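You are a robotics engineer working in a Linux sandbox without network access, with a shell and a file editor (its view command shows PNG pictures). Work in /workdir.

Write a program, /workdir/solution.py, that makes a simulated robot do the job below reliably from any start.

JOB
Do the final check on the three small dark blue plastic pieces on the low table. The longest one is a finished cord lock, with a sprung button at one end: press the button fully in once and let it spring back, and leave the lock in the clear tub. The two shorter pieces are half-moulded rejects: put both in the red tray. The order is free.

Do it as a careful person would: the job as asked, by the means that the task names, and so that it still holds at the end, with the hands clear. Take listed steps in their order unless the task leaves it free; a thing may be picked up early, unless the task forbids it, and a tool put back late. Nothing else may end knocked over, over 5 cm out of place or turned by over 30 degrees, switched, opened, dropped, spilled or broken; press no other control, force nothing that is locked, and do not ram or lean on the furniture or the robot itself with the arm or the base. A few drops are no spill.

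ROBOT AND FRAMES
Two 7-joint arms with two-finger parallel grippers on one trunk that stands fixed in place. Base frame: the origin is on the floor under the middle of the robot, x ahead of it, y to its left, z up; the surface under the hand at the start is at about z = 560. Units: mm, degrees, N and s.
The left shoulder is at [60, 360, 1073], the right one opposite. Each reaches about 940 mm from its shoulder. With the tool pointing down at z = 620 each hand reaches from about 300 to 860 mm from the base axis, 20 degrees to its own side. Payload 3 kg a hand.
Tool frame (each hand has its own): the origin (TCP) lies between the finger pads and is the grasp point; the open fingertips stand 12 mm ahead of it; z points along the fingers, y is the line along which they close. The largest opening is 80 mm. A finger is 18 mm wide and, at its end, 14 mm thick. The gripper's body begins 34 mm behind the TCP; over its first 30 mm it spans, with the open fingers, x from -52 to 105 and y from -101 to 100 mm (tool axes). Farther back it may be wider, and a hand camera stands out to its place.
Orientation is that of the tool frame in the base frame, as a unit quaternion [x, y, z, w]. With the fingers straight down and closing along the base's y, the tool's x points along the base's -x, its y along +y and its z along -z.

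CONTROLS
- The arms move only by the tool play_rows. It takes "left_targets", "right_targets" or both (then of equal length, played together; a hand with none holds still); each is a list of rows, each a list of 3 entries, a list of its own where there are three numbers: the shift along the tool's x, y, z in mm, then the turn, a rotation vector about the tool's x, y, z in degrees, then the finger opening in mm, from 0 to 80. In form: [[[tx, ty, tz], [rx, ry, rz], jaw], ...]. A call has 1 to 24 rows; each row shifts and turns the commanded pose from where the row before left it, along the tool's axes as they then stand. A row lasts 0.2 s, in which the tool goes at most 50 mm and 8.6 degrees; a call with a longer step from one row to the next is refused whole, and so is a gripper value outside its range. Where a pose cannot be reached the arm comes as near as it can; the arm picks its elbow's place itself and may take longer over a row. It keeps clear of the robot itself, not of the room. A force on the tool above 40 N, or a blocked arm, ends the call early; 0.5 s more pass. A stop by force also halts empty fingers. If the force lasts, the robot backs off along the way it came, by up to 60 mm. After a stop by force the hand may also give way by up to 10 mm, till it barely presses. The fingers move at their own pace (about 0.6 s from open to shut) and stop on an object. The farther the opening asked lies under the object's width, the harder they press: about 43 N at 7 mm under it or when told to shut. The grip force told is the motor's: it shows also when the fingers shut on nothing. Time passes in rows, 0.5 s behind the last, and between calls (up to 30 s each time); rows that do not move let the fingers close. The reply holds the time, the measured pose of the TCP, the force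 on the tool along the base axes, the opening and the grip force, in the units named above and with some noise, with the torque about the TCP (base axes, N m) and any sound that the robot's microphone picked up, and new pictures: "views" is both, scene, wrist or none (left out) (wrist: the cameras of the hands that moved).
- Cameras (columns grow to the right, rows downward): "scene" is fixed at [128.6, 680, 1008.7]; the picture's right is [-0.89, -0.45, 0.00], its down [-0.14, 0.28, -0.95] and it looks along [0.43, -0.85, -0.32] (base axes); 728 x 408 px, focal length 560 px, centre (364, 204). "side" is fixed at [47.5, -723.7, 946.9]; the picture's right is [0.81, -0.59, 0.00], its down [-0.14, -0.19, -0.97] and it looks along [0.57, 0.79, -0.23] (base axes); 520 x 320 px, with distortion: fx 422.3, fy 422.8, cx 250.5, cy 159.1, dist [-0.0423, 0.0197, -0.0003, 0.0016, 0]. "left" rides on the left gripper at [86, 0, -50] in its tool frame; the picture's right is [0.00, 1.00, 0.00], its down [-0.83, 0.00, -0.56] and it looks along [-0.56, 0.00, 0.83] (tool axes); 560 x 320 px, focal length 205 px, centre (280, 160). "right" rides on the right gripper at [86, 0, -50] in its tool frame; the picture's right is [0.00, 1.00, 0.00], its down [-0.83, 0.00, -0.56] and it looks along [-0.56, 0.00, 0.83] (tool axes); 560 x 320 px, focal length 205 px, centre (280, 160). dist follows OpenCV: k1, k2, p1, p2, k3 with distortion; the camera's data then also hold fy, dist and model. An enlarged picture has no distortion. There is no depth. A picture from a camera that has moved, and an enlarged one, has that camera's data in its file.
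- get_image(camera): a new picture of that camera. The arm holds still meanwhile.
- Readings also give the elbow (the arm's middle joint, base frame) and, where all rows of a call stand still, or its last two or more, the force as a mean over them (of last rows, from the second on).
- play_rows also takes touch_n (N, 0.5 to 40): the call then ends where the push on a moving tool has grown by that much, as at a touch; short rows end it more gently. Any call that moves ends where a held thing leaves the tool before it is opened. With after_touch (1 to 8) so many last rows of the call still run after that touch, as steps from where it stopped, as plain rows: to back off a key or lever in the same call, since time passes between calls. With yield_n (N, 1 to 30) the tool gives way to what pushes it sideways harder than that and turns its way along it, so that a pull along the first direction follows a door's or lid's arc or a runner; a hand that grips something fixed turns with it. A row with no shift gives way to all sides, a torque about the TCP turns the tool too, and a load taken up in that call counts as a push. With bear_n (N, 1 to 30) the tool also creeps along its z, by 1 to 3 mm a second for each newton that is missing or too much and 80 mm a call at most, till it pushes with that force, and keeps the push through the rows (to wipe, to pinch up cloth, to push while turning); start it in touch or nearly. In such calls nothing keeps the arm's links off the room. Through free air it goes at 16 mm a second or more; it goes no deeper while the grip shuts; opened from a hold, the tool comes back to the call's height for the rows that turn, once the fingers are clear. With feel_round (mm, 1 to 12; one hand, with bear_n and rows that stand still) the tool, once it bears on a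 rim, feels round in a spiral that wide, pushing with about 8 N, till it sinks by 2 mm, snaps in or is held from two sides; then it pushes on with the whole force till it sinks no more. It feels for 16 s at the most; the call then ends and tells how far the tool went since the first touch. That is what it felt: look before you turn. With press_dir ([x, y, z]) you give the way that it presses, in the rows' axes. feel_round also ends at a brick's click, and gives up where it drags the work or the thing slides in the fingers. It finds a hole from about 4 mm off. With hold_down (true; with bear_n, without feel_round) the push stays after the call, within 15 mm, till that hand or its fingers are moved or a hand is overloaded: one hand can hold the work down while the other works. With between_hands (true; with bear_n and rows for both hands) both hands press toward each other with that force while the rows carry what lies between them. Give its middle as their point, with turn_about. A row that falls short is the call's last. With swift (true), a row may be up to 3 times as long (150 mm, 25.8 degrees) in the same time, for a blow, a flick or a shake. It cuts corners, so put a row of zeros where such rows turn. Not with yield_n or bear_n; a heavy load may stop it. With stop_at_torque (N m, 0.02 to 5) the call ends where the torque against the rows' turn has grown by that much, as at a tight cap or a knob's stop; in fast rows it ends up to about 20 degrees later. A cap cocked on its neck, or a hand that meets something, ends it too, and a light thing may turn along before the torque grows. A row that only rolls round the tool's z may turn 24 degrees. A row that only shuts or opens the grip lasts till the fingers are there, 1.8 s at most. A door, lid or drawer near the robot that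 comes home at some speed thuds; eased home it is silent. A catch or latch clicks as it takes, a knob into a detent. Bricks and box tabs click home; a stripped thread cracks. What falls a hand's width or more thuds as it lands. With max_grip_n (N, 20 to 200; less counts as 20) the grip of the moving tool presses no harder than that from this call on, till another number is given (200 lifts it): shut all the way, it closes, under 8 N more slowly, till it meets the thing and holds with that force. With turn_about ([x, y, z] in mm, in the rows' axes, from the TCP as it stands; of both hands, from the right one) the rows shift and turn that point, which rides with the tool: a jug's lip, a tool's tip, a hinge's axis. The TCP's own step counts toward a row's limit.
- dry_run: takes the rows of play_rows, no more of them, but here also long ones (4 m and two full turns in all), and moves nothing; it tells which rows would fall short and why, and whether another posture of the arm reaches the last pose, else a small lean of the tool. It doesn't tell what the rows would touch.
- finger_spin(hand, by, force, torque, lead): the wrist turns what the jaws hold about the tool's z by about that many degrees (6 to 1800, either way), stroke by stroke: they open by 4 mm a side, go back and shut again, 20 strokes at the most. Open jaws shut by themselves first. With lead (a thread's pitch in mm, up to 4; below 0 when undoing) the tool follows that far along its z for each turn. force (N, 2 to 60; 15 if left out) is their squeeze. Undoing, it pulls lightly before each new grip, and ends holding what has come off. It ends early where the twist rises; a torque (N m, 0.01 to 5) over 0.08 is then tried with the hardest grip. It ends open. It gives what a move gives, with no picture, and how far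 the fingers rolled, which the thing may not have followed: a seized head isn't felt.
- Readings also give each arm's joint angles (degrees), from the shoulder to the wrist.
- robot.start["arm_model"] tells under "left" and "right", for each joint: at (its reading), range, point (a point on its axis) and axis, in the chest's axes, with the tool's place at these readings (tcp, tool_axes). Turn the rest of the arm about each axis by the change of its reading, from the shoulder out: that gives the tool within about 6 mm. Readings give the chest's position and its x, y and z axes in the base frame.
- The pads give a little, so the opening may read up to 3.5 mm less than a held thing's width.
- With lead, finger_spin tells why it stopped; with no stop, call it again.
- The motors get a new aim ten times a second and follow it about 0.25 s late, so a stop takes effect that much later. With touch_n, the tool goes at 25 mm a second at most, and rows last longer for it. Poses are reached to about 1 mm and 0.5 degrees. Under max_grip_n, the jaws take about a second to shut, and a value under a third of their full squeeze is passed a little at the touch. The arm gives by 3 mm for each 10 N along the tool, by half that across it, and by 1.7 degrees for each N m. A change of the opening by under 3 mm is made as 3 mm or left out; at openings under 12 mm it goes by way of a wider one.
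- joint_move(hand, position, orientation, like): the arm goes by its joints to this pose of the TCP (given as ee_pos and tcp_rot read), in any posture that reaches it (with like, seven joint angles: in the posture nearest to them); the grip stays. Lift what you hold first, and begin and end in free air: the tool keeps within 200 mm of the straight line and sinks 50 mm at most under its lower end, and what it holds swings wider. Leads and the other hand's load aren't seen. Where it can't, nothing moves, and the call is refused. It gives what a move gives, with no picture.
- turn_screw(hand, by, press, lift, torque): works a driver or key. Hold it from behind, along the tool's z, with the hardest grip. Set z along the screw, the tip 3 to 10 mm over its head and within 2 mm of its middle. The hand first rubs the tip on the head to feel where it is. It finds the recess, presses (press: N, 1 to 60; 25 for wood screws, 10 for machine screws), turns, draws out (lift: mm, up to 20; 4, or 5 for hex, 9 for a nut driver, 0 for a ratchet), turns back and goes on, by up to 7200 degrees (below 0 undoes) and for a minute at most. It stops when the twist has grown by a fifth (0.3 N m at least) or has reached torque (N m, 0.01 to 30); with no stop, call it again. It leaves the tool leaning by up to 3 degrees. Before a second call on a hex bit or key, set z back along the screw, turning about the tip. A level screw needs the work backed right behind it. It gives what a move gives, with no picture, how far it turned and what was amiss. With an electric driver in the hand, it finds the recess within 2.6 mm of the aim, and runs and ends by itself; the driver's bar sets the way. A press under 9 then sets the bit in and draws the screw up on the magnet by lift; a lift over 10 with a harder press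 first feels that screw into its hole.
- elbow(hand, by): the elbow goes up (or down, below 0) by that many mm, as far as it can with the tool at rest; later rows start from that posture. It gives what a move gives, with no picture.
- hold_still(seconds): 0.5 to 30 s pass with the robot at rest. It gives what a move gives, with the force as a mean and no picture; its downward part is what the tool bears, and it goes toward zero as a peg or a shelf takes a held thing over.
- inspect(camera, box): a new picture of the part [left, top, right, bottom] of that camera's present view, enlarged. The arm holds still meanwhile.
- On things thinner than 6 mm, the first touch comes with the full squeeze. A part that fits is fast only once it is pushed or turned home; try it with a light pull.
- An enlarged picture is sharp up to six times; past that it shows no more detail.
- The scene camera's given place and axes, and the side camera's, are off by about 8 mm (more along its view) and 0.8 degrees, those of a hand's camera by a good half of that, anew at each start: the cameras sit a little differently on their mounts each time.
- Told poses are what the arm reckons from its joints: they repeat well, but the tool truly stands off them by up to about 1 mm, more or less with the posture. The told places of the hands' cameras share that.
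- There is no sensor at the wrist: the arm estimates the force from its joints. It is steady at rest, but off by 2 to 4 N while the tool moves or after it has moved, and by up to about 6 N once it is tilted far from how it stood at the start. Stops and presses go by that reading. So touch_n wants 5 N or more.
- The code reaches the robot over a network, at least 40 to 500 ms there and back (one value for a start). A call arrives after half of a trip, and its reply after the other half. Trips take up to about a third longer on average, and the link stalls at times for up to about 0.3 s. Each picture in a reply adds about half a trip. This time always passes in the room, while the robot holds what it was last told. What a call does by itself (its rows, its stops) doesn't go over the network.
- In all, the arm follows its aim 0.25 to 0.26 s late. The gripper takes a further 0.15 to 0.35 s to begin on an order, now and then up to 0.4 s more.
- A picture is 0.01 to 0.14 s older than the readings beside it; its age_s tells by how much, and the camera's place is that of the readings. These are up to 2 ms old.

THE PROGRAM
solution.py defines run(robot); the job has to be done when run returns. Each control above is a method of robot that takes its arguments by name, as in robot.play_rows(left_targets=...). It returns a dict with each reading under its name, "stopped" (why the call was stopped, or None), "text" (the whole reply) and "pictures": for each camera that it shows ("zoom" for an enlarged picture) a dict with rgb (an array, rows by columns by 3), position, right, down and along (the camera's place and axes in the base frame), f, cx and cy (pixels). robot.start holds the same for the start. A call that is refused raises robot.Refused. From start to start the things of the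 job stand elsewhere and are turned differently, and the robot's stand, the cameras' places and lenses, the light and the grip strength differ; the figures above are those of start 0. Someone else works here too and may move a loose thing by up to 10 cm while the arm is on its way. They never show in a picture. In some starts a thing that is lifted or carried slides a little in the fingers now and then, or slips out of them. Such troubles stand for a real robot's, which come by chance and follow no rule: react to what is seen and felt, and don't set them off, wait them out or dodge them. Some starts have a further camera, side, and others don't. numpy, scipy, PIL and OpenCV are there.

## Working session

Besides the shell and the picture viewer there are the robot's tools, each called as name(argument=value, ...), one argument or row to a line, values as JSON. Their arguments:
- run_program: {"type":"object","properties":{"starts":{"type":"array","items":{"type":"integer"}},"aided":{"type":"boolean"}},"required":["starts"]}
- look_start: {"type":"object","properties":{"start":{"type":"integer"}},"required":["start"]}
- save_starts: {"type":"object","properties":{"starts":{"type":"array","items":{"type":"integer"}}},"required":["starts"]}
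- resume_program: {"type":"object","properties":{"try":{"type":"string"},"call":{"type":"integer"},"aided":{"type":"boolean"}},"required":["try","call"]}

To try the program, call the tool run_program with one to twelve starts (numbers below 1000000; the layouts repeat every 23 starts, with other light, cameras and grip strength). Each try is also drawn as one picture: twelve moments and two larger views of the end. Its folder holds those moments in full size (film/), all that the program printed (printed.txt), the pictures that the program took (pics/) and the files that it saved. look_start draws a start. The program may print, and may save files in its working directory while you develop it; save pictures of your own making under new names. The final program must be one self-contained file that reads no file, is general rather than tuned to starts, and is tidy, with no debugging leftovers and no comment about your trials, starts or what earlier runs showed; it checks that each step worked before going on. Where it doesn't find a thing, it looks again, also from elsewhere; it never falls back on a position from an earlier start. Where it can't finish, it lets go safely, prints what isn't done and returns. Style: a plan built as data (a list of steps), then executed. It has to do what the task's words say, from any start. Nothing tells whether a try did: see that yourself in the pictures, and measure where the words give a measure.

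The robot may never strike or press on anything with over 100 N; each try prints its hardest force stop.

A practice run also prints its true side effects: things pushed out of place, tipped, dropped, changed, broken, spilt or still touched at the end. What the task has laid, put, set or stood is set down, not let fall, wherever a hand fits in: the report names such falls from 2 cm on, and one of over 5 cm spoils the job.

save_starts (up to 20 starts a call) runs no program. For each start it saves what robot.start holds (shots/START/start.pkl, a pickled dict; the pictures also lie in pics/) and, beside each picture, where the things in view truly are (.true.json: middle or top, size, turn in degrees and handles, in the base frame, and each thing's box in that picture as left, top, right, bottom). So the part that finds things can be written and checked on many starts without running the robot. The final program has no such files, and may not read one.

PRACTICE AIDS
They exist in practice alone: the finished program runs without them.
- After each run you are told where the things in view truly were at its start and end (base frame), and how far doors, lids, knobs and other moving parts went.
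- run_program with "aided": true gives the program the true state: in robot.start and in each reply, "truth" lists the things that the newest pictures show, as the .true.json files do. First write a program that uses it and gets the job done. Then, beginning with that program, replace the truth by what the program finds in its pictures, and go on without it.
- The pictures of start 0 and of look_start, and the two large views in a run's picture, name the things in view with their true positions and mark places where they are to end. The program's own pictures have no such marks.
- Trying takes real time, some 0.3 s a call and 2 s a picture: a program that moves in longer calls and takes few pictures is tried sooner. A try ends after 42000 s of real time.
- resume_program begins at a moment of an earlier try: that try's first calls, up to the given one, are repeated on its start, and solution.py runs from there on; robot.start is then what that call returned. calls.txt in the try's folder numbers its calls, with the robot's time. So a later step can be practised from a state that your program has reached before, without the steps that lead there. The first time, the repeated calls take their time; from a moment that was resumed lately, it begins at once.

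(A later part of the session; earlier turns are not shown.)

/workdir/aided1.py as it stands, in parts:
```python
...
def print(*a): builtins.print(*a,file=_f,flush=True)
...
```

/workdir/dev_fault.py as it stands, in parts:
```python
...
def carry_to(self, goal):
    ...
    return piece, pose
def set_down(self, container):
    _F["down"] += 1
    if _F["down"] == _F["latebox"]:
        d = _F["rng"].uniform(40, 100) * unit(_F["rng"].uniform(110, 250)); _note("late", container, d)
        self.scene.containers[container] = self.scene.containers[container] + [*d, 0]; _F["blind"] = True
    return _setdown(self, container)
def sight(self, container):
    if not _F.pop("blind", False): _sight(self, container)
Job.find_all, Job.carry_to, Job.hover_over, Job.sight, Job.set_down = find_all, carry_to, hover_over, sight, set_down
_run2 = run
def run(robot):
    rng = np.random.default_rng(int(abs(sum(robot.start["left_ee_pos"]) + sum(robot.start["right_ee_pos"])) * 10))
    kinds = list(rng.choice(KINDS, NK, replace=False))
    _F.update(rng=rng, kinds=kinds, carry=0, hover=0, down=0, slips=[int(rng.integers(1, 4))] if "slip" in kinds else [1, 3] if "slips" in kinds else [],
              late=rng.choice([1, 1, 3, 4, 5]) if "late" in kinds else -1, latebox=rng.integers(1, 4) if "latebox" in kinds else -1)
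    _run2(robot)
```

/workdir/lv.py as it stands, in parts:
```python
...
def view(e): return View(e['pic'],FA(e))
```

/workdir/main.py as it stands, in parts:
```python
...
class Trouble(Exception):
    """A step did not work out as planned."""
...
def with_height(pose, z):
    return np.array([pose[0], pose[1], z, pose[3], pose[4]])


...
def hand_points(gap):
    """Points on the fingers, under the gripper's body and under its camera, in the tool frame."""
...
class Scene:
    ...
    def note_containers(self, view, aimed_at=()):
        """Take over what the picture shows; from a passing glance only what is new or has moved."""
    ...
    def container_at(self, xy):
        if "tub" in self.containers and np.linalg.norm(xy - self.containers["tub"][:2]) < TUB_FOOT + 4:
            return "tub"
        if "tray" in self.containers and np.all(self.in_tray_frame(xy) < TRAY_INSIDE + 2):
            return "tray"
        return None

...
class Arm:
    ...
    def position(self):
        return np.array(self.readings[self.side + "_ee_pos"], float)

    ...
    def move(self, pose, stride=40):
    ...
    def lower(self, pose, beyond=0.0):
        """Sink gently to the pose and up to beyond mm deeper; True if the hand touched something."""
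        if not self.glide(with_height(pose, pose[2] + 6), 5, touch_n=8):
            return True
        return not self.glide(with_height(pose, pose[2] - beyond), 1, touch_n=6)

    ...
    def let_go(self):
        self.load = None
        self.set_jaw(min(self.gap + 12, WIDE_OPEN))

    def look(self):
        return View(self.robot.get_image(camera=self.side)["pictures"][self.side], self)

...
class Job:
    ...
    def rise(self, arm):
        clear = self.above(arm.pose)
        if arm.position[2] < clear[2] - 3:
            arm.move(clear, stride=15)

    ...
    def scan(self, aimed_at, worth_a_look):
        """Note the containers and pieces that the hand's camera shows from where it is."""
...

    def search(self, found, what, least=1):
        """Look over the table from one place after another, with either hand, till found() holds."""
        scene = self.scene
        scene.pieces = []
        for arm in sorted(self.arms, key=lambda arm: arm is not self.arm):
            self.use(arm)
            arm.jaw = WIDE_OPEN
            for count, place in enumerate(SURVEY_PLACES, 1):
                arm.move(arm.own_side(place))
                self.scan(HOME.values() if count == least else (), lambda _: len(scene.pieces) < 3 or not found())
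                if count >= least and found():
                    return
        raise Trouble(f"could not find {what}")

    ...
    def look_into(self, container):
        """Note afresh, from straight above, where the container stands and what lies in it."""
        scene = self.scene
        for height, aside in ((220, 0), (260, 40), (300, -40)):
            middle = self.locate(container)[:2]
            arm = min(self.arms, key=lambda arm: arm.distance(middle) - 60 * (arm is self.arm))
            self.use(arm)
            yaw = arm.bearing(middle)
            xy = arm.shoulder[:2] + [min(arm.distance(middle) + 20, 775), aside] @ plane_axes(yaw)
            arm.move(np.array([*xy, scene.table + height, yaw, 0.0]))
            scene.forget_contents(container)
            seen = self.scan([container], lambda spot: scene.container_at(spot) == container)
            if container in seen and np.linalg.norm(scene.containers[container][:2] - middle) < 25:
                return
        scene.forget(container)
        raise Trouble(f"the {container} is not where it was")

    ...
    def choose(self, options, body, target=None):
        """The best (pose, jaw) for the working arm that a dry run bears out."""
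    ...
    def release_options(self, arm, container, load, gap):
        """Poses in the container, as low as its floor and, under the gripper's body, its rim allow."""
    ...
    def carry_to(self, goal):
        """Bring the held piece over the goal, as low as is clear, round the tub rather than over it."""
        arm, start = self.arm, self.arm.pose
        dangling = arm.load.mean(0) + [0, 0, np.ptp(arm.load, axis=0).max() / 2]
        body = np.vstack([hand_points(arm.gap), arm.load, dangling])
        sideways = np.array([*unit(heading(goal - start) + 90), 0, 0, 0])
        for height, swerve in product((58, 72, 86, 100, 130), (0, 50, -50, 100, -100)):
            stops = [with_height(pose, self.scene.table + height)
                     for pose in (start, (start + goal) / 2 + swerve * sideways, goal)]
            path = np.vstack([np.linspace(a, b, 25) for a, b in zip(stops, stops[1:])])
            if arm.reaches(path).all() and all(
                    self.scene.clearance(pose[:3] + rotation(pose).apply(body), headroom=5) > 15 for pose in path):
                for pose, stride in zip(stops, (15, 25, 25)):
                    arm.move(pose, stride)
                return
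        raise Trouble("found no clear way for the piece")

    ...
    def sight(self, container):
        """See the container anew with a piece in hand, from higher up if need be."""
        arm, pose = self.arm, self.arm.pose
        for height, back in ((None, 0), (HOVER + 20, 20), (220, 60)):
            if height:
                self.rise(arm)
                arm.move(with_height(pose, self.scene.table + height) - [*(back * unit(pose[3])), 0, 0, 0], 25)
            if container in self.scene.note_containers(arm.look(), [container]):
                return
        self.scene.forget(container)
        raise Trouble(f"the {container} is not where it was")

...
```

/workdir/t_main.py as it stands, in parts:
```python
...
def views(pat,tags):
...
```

```bash
cd /workdir && f(){ grep -vE "find_tub|view |find_pieces\(V, S\) -> \[\]" | sed -E 's/stopped in row.*got//' | cut -c1-150; }; echo == 500004; awk '/FAULT late/{c=1} c' runs/014_start500004/dev.txt | f | grep -vE "move\(.*, (15|25)\) " | head -32; echo == 500009;  awk '/FAULT late tub/{c=1} c' runs/014_start500009/dev.txt | f | head -14; python3 - <<'EOF'
import pickle,numpy as np
for s in (500003,500008,500010):
    last=None
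    for k,e in enumerate(pickle.load(open(f'runs/014_start{s}/views.pkl','rb'))):
        for t in e['truth'] or []:
            if 'tub' in t['name'] and 'goal' not in t['name'] and t['centre']!=last: last=t['centre']; print(s,k,'call',e['n'],last)
EOF
for s in 500003 500008 500010; do grep -E "FAULT lock|bring_into|press\(|lower" runs/014_start$s/dev.txt | head -7 | cut -c1-110; done
```

```text
== 500004
 124.2 #105   FAULT late tray [-26.1 -68.1]
 124.2 #105   set_down(tray)
 124.2 #106     choose(arr(36652, 7), fn) -> [[ 732.4 -139.5  579.    18.2    0. ], 18.8]
 124.2 #106     carry_to([ 732.4 -139.5  579.    18.2    0. ])
 129.6 #110     choose(arr(36652, 7), fn) -> [[ 732.4 -139.5  579.    18.2    0. ], 18.8]
 129.6 #110     carry_to([ 732.4 -139.5  579.    18.2    0. ])
 133.9 #114     STOP  [ 733.4 -138.9  607.4] [-1.4  0.1  1.3]
 133.9 #114     lower(right, [ 732.4 -139.5  579.    18.2    0. ]) -> True
 135.1 #115     move(right, [ 733.4 -138.9  650.4   18.1   -0.2]) -> None
 135.1 #115     sight(tray)
 135.1 #116       find_tray(V, 560.4) -> [760.9 -69.3  99.3]
 135.1 #117     choose(arr(36652, 7), fn) -> [[756.3 -84.3 579.4  22.5   5. ], 18.8]
 135.1 #117     carry_to([756.3 -84.3 579.4  22.5   5. ])
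 139.0 #120     sight(tray)
 139.0 #121       find_tray(V, 560.4) -> [761.7 -69.9  98.5]
 139.0 #122     choose(arr(36652, 7), fn) -> [[756.9 -84.8 579.4  22.5   5. ], 18.8]
 139.0 #122     carry_to([756.9 -84.8 579.4  22.5   5. ])
 145.8 #127     STOP  [756.2 -84.1 587. ] [-1.1 -0.2  2.2]
 145.8 #127     lower(right, [756.9 -84.8 579.4  22.5   5. ]) -> True
 147.4 #128     move(right, [756.2 -84.1 655.4  22.2   5. ]) -> None
 147.4 #128     sight(tray)
 147.4 #129       find_tray(V, 560.4) -> [759.5 -70.2  98.9]
 147.4 #130     choose(arr(36652, 7), fn) -> [[753.7 -78.2 579.4  22.5   5. ], 18.8]
 147.4 #130     carry_to([753.7 -78.2 579.4  22.5   5. ])
 154.7 #135     STOP  [754.5 -78.4 586.4] [-1.3 -0.2  0.2]
 154.7 #135     lower(right, [753.7 -78.2 579.4  22.5   5. ]) -> True
 156.3 #136     move(right, [754.5 -78.4 655.6  22.6   5.2]) -> None
 156.3 #136     sight(tray)
 156.3 #137       find_tray(V, 560.4) -> [760.  -70.3  98.9]
 156.3 #137     !! set_down Trouble('could not get down into the tray')
 156.3 #137   !! put Trouble('could not get down into the tray')
 159.8 #138 move(right, [437.8  -9.2 650.4   4.5  -0.2]) -> None
== 500009
  78.5 # 69   FAULT late tub [-27.1  46.4]
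  78.5 # 69   set_down(tub)
  78.5 # 70     choose(arr(23716, 7), fn) -> [[654.4 269.9 592.   -8.3   0. ], 20.9]
  78.5 # 70     carry_to([654.4 269.9 592.   -8.3   0. ])
  80.7 # 71       move(left, [499.7  66.9 660.5   5.5   0.2], 15) -> None
  82.6 # 72       move(left, [577.  168.4 660.5  -1.4   0.1], 25) -> None
  84.6 # 73       move(left, [654.4 269.9 660.5  -8.3   0. ], 25) -> None
  84.6 # 74     choose(arr(23716, 7), fn) -> [[654.4 269.9 592.   -8.3   0. ], 20.9]
  84.6 # 74     carry_to([654.4 269.9 592.   -8.3   0. ])
  86.2 # 75       STOP stopped in row 3 (left hand): the force on the tool passed its limit at 59 N (the readings are from after the stop); the comman
  87.4 # 76       jaw 0.0 -> gap 8.9 F 30.8
  87.4 # 76       !! move Trouble('stopped in row 3 (left hand): the force on the tool passed its limit at 59 N (the readings are from after the stop)
  87.4 # 76       !! carry_to Trouble('stopped in row 3 (left hand): the force on the tool passed its limit at 59 N (the readings are from after the s
  87.4 # 76     !! set_down Trouble('stopped in row 3 (left hand): the force on the tool passed its limit at 59 N (the readings are from after the sto
500003 0 call 3 [809.0, -26.0, 591.0]
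500003 9 call 31 [811.0, -26.0, 591.0]
500008 0 call 3 [693.0, 64.0, 591.0]
500008 10 call 32 [695.0, 63.0, 591.0]
500010 0 call 3 [704.0, 46.0, 591.0]
500010 10 call 32 [705.0, 46.0, 591.0]
  21.5 # 21     lower(right, [544.1 -41.9 572.   -4.9   0. ]) -> True
  23.6 # 23 FAULT lock laid at [-107.    29.9]
  32.9 # 27 lower(right, [699.    4.4 573.3  -4.7   0.2]) -> False
  41.1 # 36 press()
  41.1 # 36   bring_into_the_open(lock)
  56.1 # 46         lower(right, [699.9   6.3 574.6  -4.7  20. ]) -> True
  69.8 # 52     lower(right, [ 380.  -120.   575.3   -4.7   20.3]) -> False
  23.3 # 22     lower(right, [457.4   7.5 572.    4.2   0. ]) -> True
  25.8 # 24 FAULT lock laid at [-109.3   16.8]
  35.8 # 28 lower(right, [584.2  78.3 572.9   4.1   0.1]) -> False
  45.5 # 37 press()
  45.5 # 37   bring_into_the_open(lock)
  59.1 # 47         lower(right, [584.7  78.9 574.9   4.   20. ]) -> True
  78.5 # 55     lower(right, [ 380.  -120.   575.4    4.    20.3]) -> False
  30.7 # 22     lower(right, [509.2  12.2 572.   -2.    0. ]) -> True
  33.6 # 24 FAULT lock laid at [-106.8   23.4]
  43.8 # 28 lower(right, [597.2  71.4 573.6  -2.1  -0.2]) -> False
  55.8 # 38 press()
  55.8 # 38   bring_into_the_open(lock)
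  75.0 # 48         lower(right, [597.   71.6 575.  178.3 -20. ]) -> True
  88.9 # 54     lower(right, [ 380.  -120.   575.6  178.2  -20.2]) -> False
```

```bash
cd /workdir && python3 - <<'EOF'
s=open('main.py').read()
def rep(a,b):
    global s
    assert s.count(a)==1,a
    s=s.replace(a,b)
def between(a,b,new):
    global s
    i=s.index(a); j=s.index(b,i); s=s[:i]+new+s[j:]
rep('''            seen = self.scan([container], lambda spot: scene.container_at(spot) == container)
            if container in seen and np.linalg''','''            if self.scan_container(container) and np.linalg''')
rep('''    def search(self''','''    def scan_container(self, container):
        """Note the container and what lies in it; False if it is not in view."""
        return container in self.scan([container], lambda spot: self.scene.container_at(spot) == container)

    def search(self''')
rep("if container in self.scene.note_containers(arm.look(), [container]):","if self.scan_container(container):")
rep('''            stops = [with_height(pose, self.scene.table + height)
''','''            stops = [with_height(pose, max(self.scene.table + height, start[2]))
''')
between('''    def set_down(self''','''    def sight(self''','''    def set_down(self, container):
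        """Carry the piece to the container, make sure that this still stands there, and let go low in it."""
        scene, arm, moved = self.scene, self.arm, np.inf
        for _ in range(6):
            planned_for = scene.containers[container]
            pose, _ = self.choose(self.release_options(arm, container, arm.load, arm.gap),
                                  lambda jaw: np.vstack([hand_points(jaw), arm.load]))
            self.carry_to(pose)
            if moved < 10:
                if not arm.lower(pose) or arm.position[2] < pose[2] + 5:
                    arm.let_go()
                    self.rise(arm)
                    return
                self.rise(arm)
            self.sight(container)
            moved = np.linalg.norm(scene.containers[container][:2] - planned_for[:2])
        raise Trouble(f"could not get down into the {container}")

''')
rep('''                for pose, stride in zip(stops, (15, 25, 25)):
                    arm.move(pose, stride)
                return
''','''                for pose in stops:
                    arm.move(pose, stride=20)
                return
''')
open('main.py','w').write(s)
EOF
(cat main.py dev_tail.py dev_fault.py; echo 'KINDS, NK = ["slips", "piece", "container", "late", "latebox"], 3') > solution.py && python3 -c "import solution"
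```

```text
(no output)
```

run_program(
  starts=[900011,900012,900013,900014,900015,900016,900017,900018,900019,900020],
  aided=true,
)

```text
start 900011: the program ran to its end; ended at 185 s after 165 calls; force stops 0; side effects: none; picture: runs/015_start900011/film.png
truly, at the start (base frame, mm): finished cord lock middle [461.0, 60.0, 565.0], turned 95.0 degrees; cord lock button middle [473.0, 61.0, 565.0], slid to -0.0 (shut 0.0, open 5.0); empty clear tub middle [715.0, 189.0, 591.0], turned 115.0 degrees; half-moulded barrel middle [434.0, 138.0, 565.0], turned 95.0 degrees; red parts tray middle [816.0, -58.0, 577.0], turned -21.0 degrees; parcel scale middle [576.0, 452.0, 575.0], turned 95.0 degrees; wing nut middle [561.0, 69.0, 570.0], turned 95.0 degrees; parcel scale tare button middle [709.0, 552.0, 591.0], slid to -0.0 (shut 0.0, open 2.0)
truly, at the end (base frame, mm): finished cord lock middle [687.0, 196.0, 569.0], turned 76.0 degrees; cord lock button middle [698.0, 193.0, 569.0], slid to -0.0 (shut 0.0, open 5.0); empty clear tub middle [715.0, 189.0, 591.0], turned 115.0 degrees; half-moulded barrel middle [789.0, -57.0, 569.0], turned 156.0 degrees; red parts tray middle [816.0, -58.0, 577.0], turned -21.0 degrees; parcel scale middle [576.0, 452.0, 575.0], turned 95.0 degrees; cord lock barrel middle [521.0, -878.0, 725.0], turned 8.0 degrees
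truly, parts that move: cord lock button slides from 0 (shut) to 5 (open) mm: -0 at the start, -0 to 5 on the way, -0 at the end; parcel scale tare button slides from 0 (shut) to 2 (open) mm: -0 at the start, -0 to -0 on the way, -0 at the end
FAULT piece reject [ -6.2 -86.8]
FAULT tray [ 19.4 -85.3]
FAULT late lock True [-5.2 18.1]
press the cord lock's button fully in: the button was not pressed home
put the first reject in the tray: the reject is not where it was
The job is done.
t=185 calls=165 pics=57 cpu=9

start 900012: the program ran to its end; ended at 202 s after 143 calls; force stops 0; side effects: none; picture: runs/015_start900012/film.png
truly, at the start (base frame, mm): finished cord lock middle [465.0, 0.0, 565.0], turned 86.0 degrees; cord lock button middle [476.0, -1.0, 565.0], slid to -0.0 (shut 0.0, open 5.0); empty clear tub middle [730.0, 59.0, 591.0], turned -3.0 degrees; half-moulded barrel middle [450.0, 81.0, 565.0], turned 86.0 degrees; red parts tray middle [712.0, -132.0, 577.0], turned 88.0 degrees; half-moulded plunger middle [440.0, -78.0, 563.0], turned 86.0 degrees; wing nut middle [565.0, -6.0, 570.0], turned 86.0 degrees; parcel scale middle [638.0, 370.0, 575.0], turned 86.0 degrees; parcel scale tare button middle [785.0, 449.0, 591.0], slid to -0.0 (shut 0.0, open 2.0)
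truly, at the end (base frame, mm): finished cord lock middle [707.0, 82.0, 569.0], turned 46.0 degrees; cord lock button middle [715.0, 74.0, 569.0], slid to -0.0 (shut 0.0, open 5.0); empty clear tub middle [730.0, 59.0, 591.0], turned -3.0 degrees; half-moulded barrel middle [710.0, -162.0, 569.0], turned 154.0 degrees; red parts tray middle [712.0, -132.0, 577.0], turned 88.0 degrees; parcel scale middle [638.0, 370.0, 575.0], turned 86.0 degrees
truly, parts that move: cord lock button slides from 0 (shut) to 5 (open) mm: -0 at the start, -0 to 5 on the way, -0 at the end; parcel scale tare button slides from 0 (shut) to 2 (open) mm: -0 at the start, -0 to -0 on the way, -0 at the end
FAULT piece reject [-39.  21.]
FAULT tray [ 74.2 -50.6]
FAULT late tray [-42.5  15.4]
The job is done.
t=202 calls=143 pics=40 cpu=8

start 900013: the program ran to its end; ended at 202 s after 141 calls; force stops 0; side effects: none; picture: runs/015_start900013/film.png
truly, at the start (base frame, mm): finished cord lock middle [493.0, -19.0, 565.0], turned 92.0 degrees; cord lock button middle [504.0, -19.0, 565.0], slid to -0.0 (shut 0.0, open 5.0); empty clear tub middle [766.0, 78.0, 591.0], turned -69.0 degrees; half-moulded barrel middle [471.0, 60.0, 565.0], turned 92.0 degrees; red parts tray middle [815.0, -165.0, 577.0], turned 63.0 degrees; half-moulded plunger middle [475.0, -100.0, 563.0], turned 92.0 degrees; parcel scale middle [632.0, 365.0, 575.0], turned 92.0 degrees; wing nut middle [593.0, -16.0, 570.0], turned 92.0 degrees; parcel scale tare button middle [771.0, 456.0, 591.0], slid to -0.0 (shut 0.0, open 2.0)
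truly, at the end (base frame, mm): finished cord lock middle [759.0, 89.0, 569.0], turned 49.0 degrees; cord lock button middle [768.0, 81.0, 569.0], slid to -0.0 (shut 0.0, open 5.0); empty clear tub middle [766.0, 78.0, 591.0], turned -69.0 degrees; half-moulded barrel middle [721.0, -98.0, 567.0], turned 72.0 degrees; red parts tray middle [815.0, -165.0, 577.0], turned 63.0 degrees; half-moulded plunger middle [797.0, -174.0, 568.0], turned 59.0 degrees; parcel scale middle [632.0, 365.0, 575.0], turned 92.0 degrees
truly, parts that move: cord lock button slides from 0 (shut) to 5 (open) mm: -0 at the start, -0 to 5 on the way, -0 at the end; parcel scale tare button slides from 0 (shut) to 2 (open) mm: -0 at the start, -0 to -0 on the way, -0 at the end
FAULT piece reject [-35.1 -54.7]
FAULT late tub [-56.5 -49.4]
FAULT slip at [591.6   9.7 660.7]
leave the cord lock in the tub: the piece slipped out of the fingers
FAULT slip at [669.6 -80.7 618.3]
put the first reject in the tray: the piece slipped out of the fingers
put the second reject in the tray: found no pose that the hand reaches and has room in
put the second reject in the tray: found no pose that the hand reaches and has room in
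put the second reject in the tray: found no pose that the hand reaches and has room in
put the second reject in the tray: found no pose that the hand reaches and has room in
put the second reject in the tray: found no pose that the hand reaches and has room in
put the second reject in the tray: found no pose that the hand reaches and has room in
Not done: put the second reject in the tray; see both rejects lie in the tray
t=202 calls=141 pics=41 cpu=7

start 900014: the program ran to its end; ended at 257 s after 193 calls; force stops 0; side effects: none; picture: runs/015_start900014/film.png
truly, at the start (base frame, mm): finished cord lock middle [458.0, -51.0, 565.0], turned 85.0 degrees; cord lock button middle [470.0, -52.0, 565.0], slid to -0.0 (shut 0.0, open 5.0); empty clear tub middle [727.0, 53.0, 591.0], turned 144.0 degrees; half-moulded barrel middle [446.0, 30.0, 565.0], turned 85.0 degrees; red parts tray middle [657.0, -163.0, 577.0], turned 175.0 degrees; parcel scale middle [644.0, 313.0, 575.0], turned 85.0 degrees; wing nut middle [558.0, -61.0, 570.0], turned 85.0 degrees
truly, at the end (base frame, mm): finished cord lock middle [692.0, 38.0, 569.0], turned 35.0 degrees; cord lock button middle [686.0, 47.0, 569.0], slid to -0.0 (shut 0.0, open 5.0); empty clear tub middle [727.0, 53.0, 591.0], turned 144.0 degrees; half-moulded barrel middle [697.0, -167.0, 569.0], turned 89.0 degrees; red parts tray middle [657.0, -163.0, 577.0], turned 175.0 degrees; parcel scale middle [644.0, 313.0, 575.0], turned 85.0 degrees
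truly, parts that move: cord lock button slides from 0 (shut) to 5 (open) mm: -0 at the start, -0 to 5 on the way, -0 at the end; parcel scale tare button slides from 0 (shut) to 2 (open) mm: -0 at the start, -0 to -0 on the way, -0 at the end
FAULT piece reject [-34.9  66.9]
FAULT late lock True [  8.7 -24.5]
press the cord lock's button fully in: the button was not pressed home
FAULT slip at [526.9 -21.1 659.8]
leave the cord lock in the tub: the piece slipped out of the fingers
FAULT slip at [462.1  15.4 618. ]
put the first reject in the tray: the piece slipped out of the fingers
The job is done.
t=257 calls=193 pics=60 cpu=10

start 900015: the program ran to its end; ended at 172 s after 147 calls; force stops 0; side effects: none; picture: runs/015_start900015/film.png
truly, at the start (base frame, mm): finished cord lock middle [520.0, 14.0, 565.0], turned 94.0 degrees; empty clear tub middle [788.0, 108.0, 591.0], turned -175.0 degrees; half-moulded barrel middle [495.0, 93.0, 565.0], turned 94.0 degrees; red parts tray middle [721.0, -136.0, 577.0], turned 94.0 degrees; half-moulded plunger middle [505.0, -67.0, 563.0], turned 94.0 degrees; parcel scale middle [645.0, 403.0, 575.0], turned 94.0 degrees; wing nut middle [620.0, 21.0, 570.0], turned 94.0 degrees
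truly, at the end (base frame, mm): finished cord lock middle [772.0, 113.0, 569.0], turned 71.0 degrees; cord lock button middle [782.0, 109.0, 569.0], slid to -0.0 (shut 0.0, open 5.0); empty clear tub middle [786.0, 109.0, 591.0], turned -175.0 degrees; half-moulded barrel middle [721.0, -136.0, 569.0], turned 109.0 degrees; red parts tray middle [721.0, -136.0, 577.0], turned 94.0 degrees; half-moulded plunger middle [717.0, -100.0, 568.0], turned 18.0 degrees; parcel scale middle [645.0, 403.0, 575.0], turned 94.0 degrees
truly, parts that move: cord lock button slides from 0 (shut) to 5 (open) mm: -0 at the start, -0 to 5 on the way, -0 at the end; parcel scale tare button slides from 0 (shut) to 2 (open) mm: -0 at the start, -0 to -0 on the way, -0 at the end
FAULT piece reject [-29.2  59.3]
FAULT tub [32.5 12.8]
FAULT late tub [-42.9  22.7]
The job is done.
t=172 calls=147 pics=42 cpu=7

start 900016: the program ran to its end; ended at 174 s after 146 calls; force stops 0; side effects: none; picture: runs/015_start900016/film.png
truly, at the start (base frame, mm): finished cord lock middle [461.0, 26.0, 565.0], turned 93.0 degrees; empty clear tub middle [714.0, 98.0, 591.0], turned -84.0 degrees; half-moulded barrel middle [436.0, 105.0, 565.0], turned 93.0 degrees; red parts tray middle [824.0, -93.0, 577.0], turned -51.0 degrees; parcel scale middle [589.0, 414.0, 575.0], turned 93.0 degrees; wing nut middle [561.0, 32.0, 570.0], turned 93.0 degrees; parcel scale tare button middle [726.0, 509.0, 591.0], slid to -0.0 (shut 0.0, open 2.0)
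truly, at the end (base frame, mm): finished cord lock middle [686.0, 98.0, 569.0], turned 84.0 degrees; cord lock button middle [697.0, 97.0, 569.0], slid to -0.0 (shut 0.0, open 5.0); empty clear tub middle [714.0, 98.0, 591.0], turned -84.0 degrees; half-moulded barrel middle [825.0, -76.0, 569.0], turned 129.0 degrees; red parts tray middle [825.0, -92.0, 577.0], turned -51.0 degrees; half-moulded plunger middle [727.0, -58.0, 566.0], turned 120.0 degrees; parcel scale middle [589.0, 414.0, 575.0], turned 93.0 degrees
truly, parts that move: parcel scale tare button slides from 0 (shut) to 2 (open) mm: -0 at the start, -0 to -0 on the way, -0 at the end; cord lock button slides from 0 (shut) to 5 (open) mm: -0 at the start, -0 to 5 on the way, -0 at the end
FAULT late lock True [23.8 -8.4]
press the cord lock's button fully in: the fingertips did not come down on the table
FAULT slip at [682.9  94.7 659.9]
leave the cord lock in the tub: the piece slipped out of the fingers
FAULT late tray [-57.   64.2]
FAULT slip at [695.8 -76.1 617.9]
put the second reject in the tray: the piece slipped out of the fingers
put the second reject in the tray: found no pose that the hand reaches and has room in
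put the second reject in the tray: found no pose that the hand reaches and has room in
put the second reject in the tray: found no pose that the hand reaches and has room in
put the second reject in the tray: found no pose that the hand reaches and has room in
put the second reject in the tray: found no pose that the hand reaches and has room in
Not done: put the second reject in the tray; see both rejects lie in the tray
t=174 calls=146 pics=47 cpu=10

start 900017: the program ran to its end; ended at 210 s after 161 calls; force stops 0; side effects: none; picture: runs/015_start900017/film.png
truly, at the start (base frame, mm): finished cord lock middle [471.0, 82.0, 565.0], turned 96.0 degrees; cord lock button middle [483.0, 83.0, 565.0], slid to -0.0 (shut 0.0, open 5.0); empty clear tub middle [664.0, 204.0, 591.0], turned 1.0 degrees; half-moulded barrel middle [444.0, 160.0, 565.0], turned 96.0 degrees; red parts tray middle [603.0, -130.0, 577.0], turned 121.0 degrees; half-moulded plunger middle [459.0, 1.0, 563.0], turned 96.0 degrees; wing nut middle [571.0, 92.0, 570.0], turned 96.0 degrees; parcel scale middle [584.0, 475.0, 575.0], turned 96.0 degrees; parcel scale tare button middle [717.0, 575.0, 591.0], slid to -0.0 (shut 0.0, open 2.0)
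truly, at the end (base frame, mm): finished cord lock middle [641.0, 215.0, 569.0], turned 76.0 degrees; cord lock button middle [652.0, 213.0, 569.0], slid to -0.0 (shut 0.0, open 5.0); empty clear tub middle [664.0, 204.0, 591.0], turned 1.0 degrees; half-moulded barrel middle [582.0, -96.0, 569.0], turned 28.0 degrees; red parts tray middle [604.0, -132.0, 577.0], turned 121.0 degrees; half-moulded plunger middle [602.0, -129.0, 568.0], turned 48.0 degrees; parcel scale middle [584.0, 475.0, 575.0], turned 96.0 degrees; cord lock barrel middle [536.0, -855.0, 725.0], turned 8.0 degrees; cord lock barrel middle [502.0, -866.0, 725.0], turned 131.0 degrees
truly, parts that move: cord lock button slides from 0 (shut) to 5 (open) mm: -0 at the start, -0 to 5 on the way, -0 at the end; parcel scale tare button slides from 0 (shut) to 2 (open) mm: -0 at the start, -0 to -0 on the way, -0 at the end
FAULT tray [ -7.9 -83.8]
FAULT late lock True [28.  28.5]
press the cord lock's button fully in: the button was not pressed home
FAULT late tray [-39.3 -60.7]
The job is done.
t=210 calls=161 pics=44 cpu=7

start 900018: the program ran to its end; ended at 237 s after 198 calls; force stops 0; side effects: none; picture: runs/015_start900018/film.png
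truly, at the start (base frame, mm): finished cord lock middle [500.0, -29.0, 565.0], turned 84.0 degrees; empty clear tub middle [701.0, 80.0, 591.0], turned 92.0 degrees; half-moulded barrel middle [488.0, 53.0, 565.0], turned 84.0 degrees; red parts tray middle [586.0, -250.0, 577.0], turned 20.0 degrees; half-moulded plunger middle [471.0, -106.0, 563.0], turned 84.0 degrees; parcel scale middle [689.0, 333.0, 575.0], turned 84.0 degrees; parcel scale tare button middle [839.0, 405.0, 591.0], slid to -0.0 (shut 0.0, open 2.0); wing nut middle [599.0, -39.0, 570.0], turned 84.0 degrees
truly, at the end (base frame, mm): finished cord lock middle [701.0, 84.0, 569.0], turned 65.0 degrees; cord lock button middle [711.0, 79.0, 569.0], slid to -0.0 (shut 0.0, open 5.0); empty clear tub middle [701.0, 80.0, 591.0], turned 92.0 degrees; half-moulded barrel middle [618.0, -230.0, 569.0], turned -78.0 degrees; red parts tray middle [586.0, -250.0, 577.0], turned 20.0 degrees; half-moulded plunger middle [585.0, -248.0, 568.0], turned 100.0 degrees
truly, parts that move: parcel scale tare button slides from 0 (shut) to 2 (open) mm: -0 at the start, -0 to -0 on the way, -0 at the end; cord lock button slides from 0 (shut) to 5 (open) mm: -0 at the start, -0 to 5 on the way, -0 at the end
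FAULT tray [-58.3   0.1]
FAULT late lock True [-16.4  46.3]
press the cord lock's button fully in: the button was not pressed home
FAULT slip at [611.4  35.1 660.5]
leave the cord lock in the tub: the piece slipped out of the fingers
FAULT slip at [496.6  30.5 618.7]
put the first reject in the tray: the piece slipped out of the fingers
The job is done.
t=237 calls=198 pics=63 cpu=12

start 900019: the program ran to its end; ended at 174 s after 154 calls; force stops 0; side effects: none; picture: runs/015_start900019/film.png
truly, at the start (base frame, mm): finished cord lock middle [540.0, -42.0, 565.0], turned 85.0 degrees; empty clear tub middle [809.0, -26.0, 591.0], turned -104.0 degrees; half-moulded barrel middle [527.0, 39.0, 565.0], turned 85.0 degrees; red parts tray middle [705.0, -230.0, 577.0], turned 79.0 degrees; half-moulded plunger middle [514.0, -120.0, 563.0], turned 85.0 degrees; wing nut middle [640.0, -50.0, 570.0], turned 85.0 degrees; parcel scale middle [721.0, 324.0, 575.0], turned 85.0 degrees
truly, at the end (base frame, mm): finished cord lock middle [801.0, -29.0, 569.0], turned 113.0 degrees; cord lock button middle [812.0, -24.0, 569.0], slid to -0.0 (shut 0.0, open 5.0); empty clear tub middle [809.0, -26.0, 591.0], turned -104.0 degrees; half-moulded barrel middle [710.0, -198.0, 569.0], turned 146.0 degrees; red parts tray middle [705.0, -230.0, 577.0], turned 79.0 degrees; half-moulded plunger middle [704.0, -233.0, 568.0], turned 105.0 degrees
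truly, parts that move: cord lock button slides from 0 (shut) to 5 (open) mm: -0 at the start, -0 to 5 on the way, -0 at the end; parcel scale tare button slides from 0 (shut) to 2 (open) mm: -0 at the start, -0 to -0 on the way, -0 at the end
FAULT piece lock [63.4 68.6]
FAULT tub [ 28.6 -69.9]
press the cord lock's button fully in: the lock is not where it was
FAULT late lock False [-77.9   7.6]
leave the cord lock in the tub: the fingers did not close on the lock
The job is done.
t=174 calls=154 pics=47 cpu=8

start 900020: the program ran to its end; ended at 286 s after 187 calls; force stops 0; side effects: none; picture: runs/015_start900020/film.png
truly, at the start (base frame, mm): finished cord lock middle [450.0, 73.0, 565.0], turned 95.0 degrees; empty clear tub middle [689.0, 148.0, 591.0], turned 171.0 degrees; half-moulded barrel middle [423.0, 151.0, 565.0], turned 95.0 degrees; red parts tray middle [759.0, -70.0, 577.0], turned -82.0 degrees; half-moulded plunger middle [438.0, -9.0, 563.0], turned 95.0 degrees; parcel scale middle [565.0, 465.0, 575.0], turned 95.0 degrees; wing nut middle [550.0, 82.0, 570.0], turned 95.0 degrees; parcel scale tare button middle [699.0, 565.0, 591.0], slid to -0.0 (shut 0.0, open 2.0)
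truly, at the end (base frame, mm): finished cord lock middle [663.0, 156.0, 569.0], turned 72.0 degrees; cord lock button middle [674.0, 153.0, 569.0], slid to -0.0 (shut 0.0, open 5.0); empty clear tub middle [689.0, 148.0, 591.0], turned 171.0 degrees; half-moulded barrel middle [752.0, -53.0, 571.0], turned 74.0 degrees; red parts tray middle [759.0, -70.0, 577.0], turned -82.0 degrees; parcel scale middle [565.0, 465.0, 575.0], turned 95.0 degrees; cord lock barrel middle [509.0, -865.0, 725.0], turned 8.0 degrees
truly, parts that move: parcel scale tare button slides from 0 (shut) to 2 (open) mm: -0 at the start, -0 to -0 on the way, -0 at the end; cord lock button slides from 0 (shut) to 5 (open) mm: -0 at the start, -0 to 5 on the way, -0 at the end
FAULT piece lock [55.2 26.2]
FAULT tray [-62.1  53.7]
FAULT slip at [492.4  87.9 660.7]
leave the cord lock in the tub: the piece slipped out of the fingers
FAULT slip at [599.1  36.1 618.4]
put the first reject in the tray: the piece slipped out of the fingers
The job is done.
t=286 calls=187 pics=62 cpu=12
```

```bash
cd /workdir && f(){ grep -vE "find_tub|find_pieces\(V, S\) -> \[\]|find_spots" | sed -E 's/stopped in row.*got//' | cut -c1-260; }; for s in 900013 900016; do echo == $s; n=$(grep -n "found no pose" runs/015_start$s/dev.txt | head -1 | cut -d: -f1); sed -n "$((n-14)),$((n+12))p" runs/015_start$s/dev.txt | f; done
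```

```text
== 900013
 186.5 #133     view 35 right f=205
 186.5 #133     find_tray(V, 560.7) -> [ 820.  -166.1   64. ]
 186.5 #134     view 36 right f=1234
 186.5 #134     find_pieces(V, S) -> [P([761.8  87.8] yaw 135 L 23.4 w 10.4 fl 564.7), P([777.3  84. ] yaw 293 L 18.6 w 5.8 fl 564.7)]
 186.5 #135     view 37 right f=1234
 186.5 #136     view 38 right f=1234
 186.5 #136   pick_up(reject)
 186.5 #136     straddle(reject)
 186.5 #136       hover_over(reject, False)
 186.5 #136         best_arm(P([777.3  84. ] yaw 293 L 18.6 w 5.8 fl 564.7), False) -> right
 186.5 #136         !! choose Trouble('found no pose that the hand reaches and has room in')
 186.5 #136         !! hover_over Trouble('found no pose that the hand reaches and has room in')
 186.5 #136       !! straddle Trouble('found no pose that the hand reaches and has room in')
 186.5 #136     !! pick_up Trouble('found no pose that the hand reaches and has room in')
 186.5 #136   !! put Trouble('found no pose that the hand reaches and has room in')
 186.5 #136 put(reject, 2)
 186.5 #136   pick_up(reject)
 186.5 #136     straddle(reject)
 186.5 #136       hover_over(reject, False)
 186.5 #136         best_arm(P([777.3  84. ] yaw 293 L 18.6 w 5.8 fl 564.7), False) -> right
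 186.5 #136         !! choose Trouble('found no pose that the hand reaches and has room in')
 186.5 #136         !! hover_over Trouble('found no pose that the hand reaches and has room in')
 186.5 #136       !! straddle Trouble('found no pose that the hand reaches and has room in')
== 900016
 160.0 #138     view 41 right f=205
 160.0 #138     find_tray(V, 559.6) -> [827.8 -86.8 129.4]
 160.0 #139     view 42 right f=1234
 160.0 #139     find_pieces(V, S) -> [P([688.7 101. ] yaw 351 L 31.3 w 8.8 fl 563.6)]
 160.0 #140     view 43 right f=1234
 160.0 #141     view 44 right f=1234
 160.0 #141     find_pieces(V, S) -> [P([731.6 -54.6] yaw -180 L 10.5 w 8.4 fl 559.6), P([829.2 -72.2] yaw -145 L 14.9 w 9.1 fl 563.6)]
 160.0 #141   pick_up(reject)
 160.0 #141     straddle(reject)
 160.0 #141       hover_over(reject, False)
 160.0 #141         best_arm(P([731.6 -54.6] yaw -180 L 10.5 w 8.4 fl 559.6), False) -> right
 160.0 #141         !! choose Trouble('found no pose that the hand reaches and has room in')
 160.0 #141         !! hover_over Trouble('found no pose that the hand reaches and has room in')
 160.0 #141       !! straddle Trouble('found no pose that the hand reaches and has room in')
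 160.0 #141     !! pick_up Trouble('found no pose that the hand reaches and has room in')
 160.0 #141   !! put Trouble('found no pose that the hand reaches and has room in')
 160.0 #141 put(reject, 2)
 160.0 #141   pick_up(reject)
 160.0 #141     straddle(reject)
 160.0 #141       hover_over(reject, False)
 160.0 #141         best_arm(P([731.6 -54.6] yaw -180 L 10.5 w 8.4 fl 559.6), False) -> right
 160.0 #141         !! choose Trouble('found no pose that the hand reaches and has room in')
 160.0 #141         !! hover_over Trouble('found no pose that the hand reaches and has room in')
 160.0 #141       !! straddle Trouble('found no pose that the hand reaches and has room in')
```

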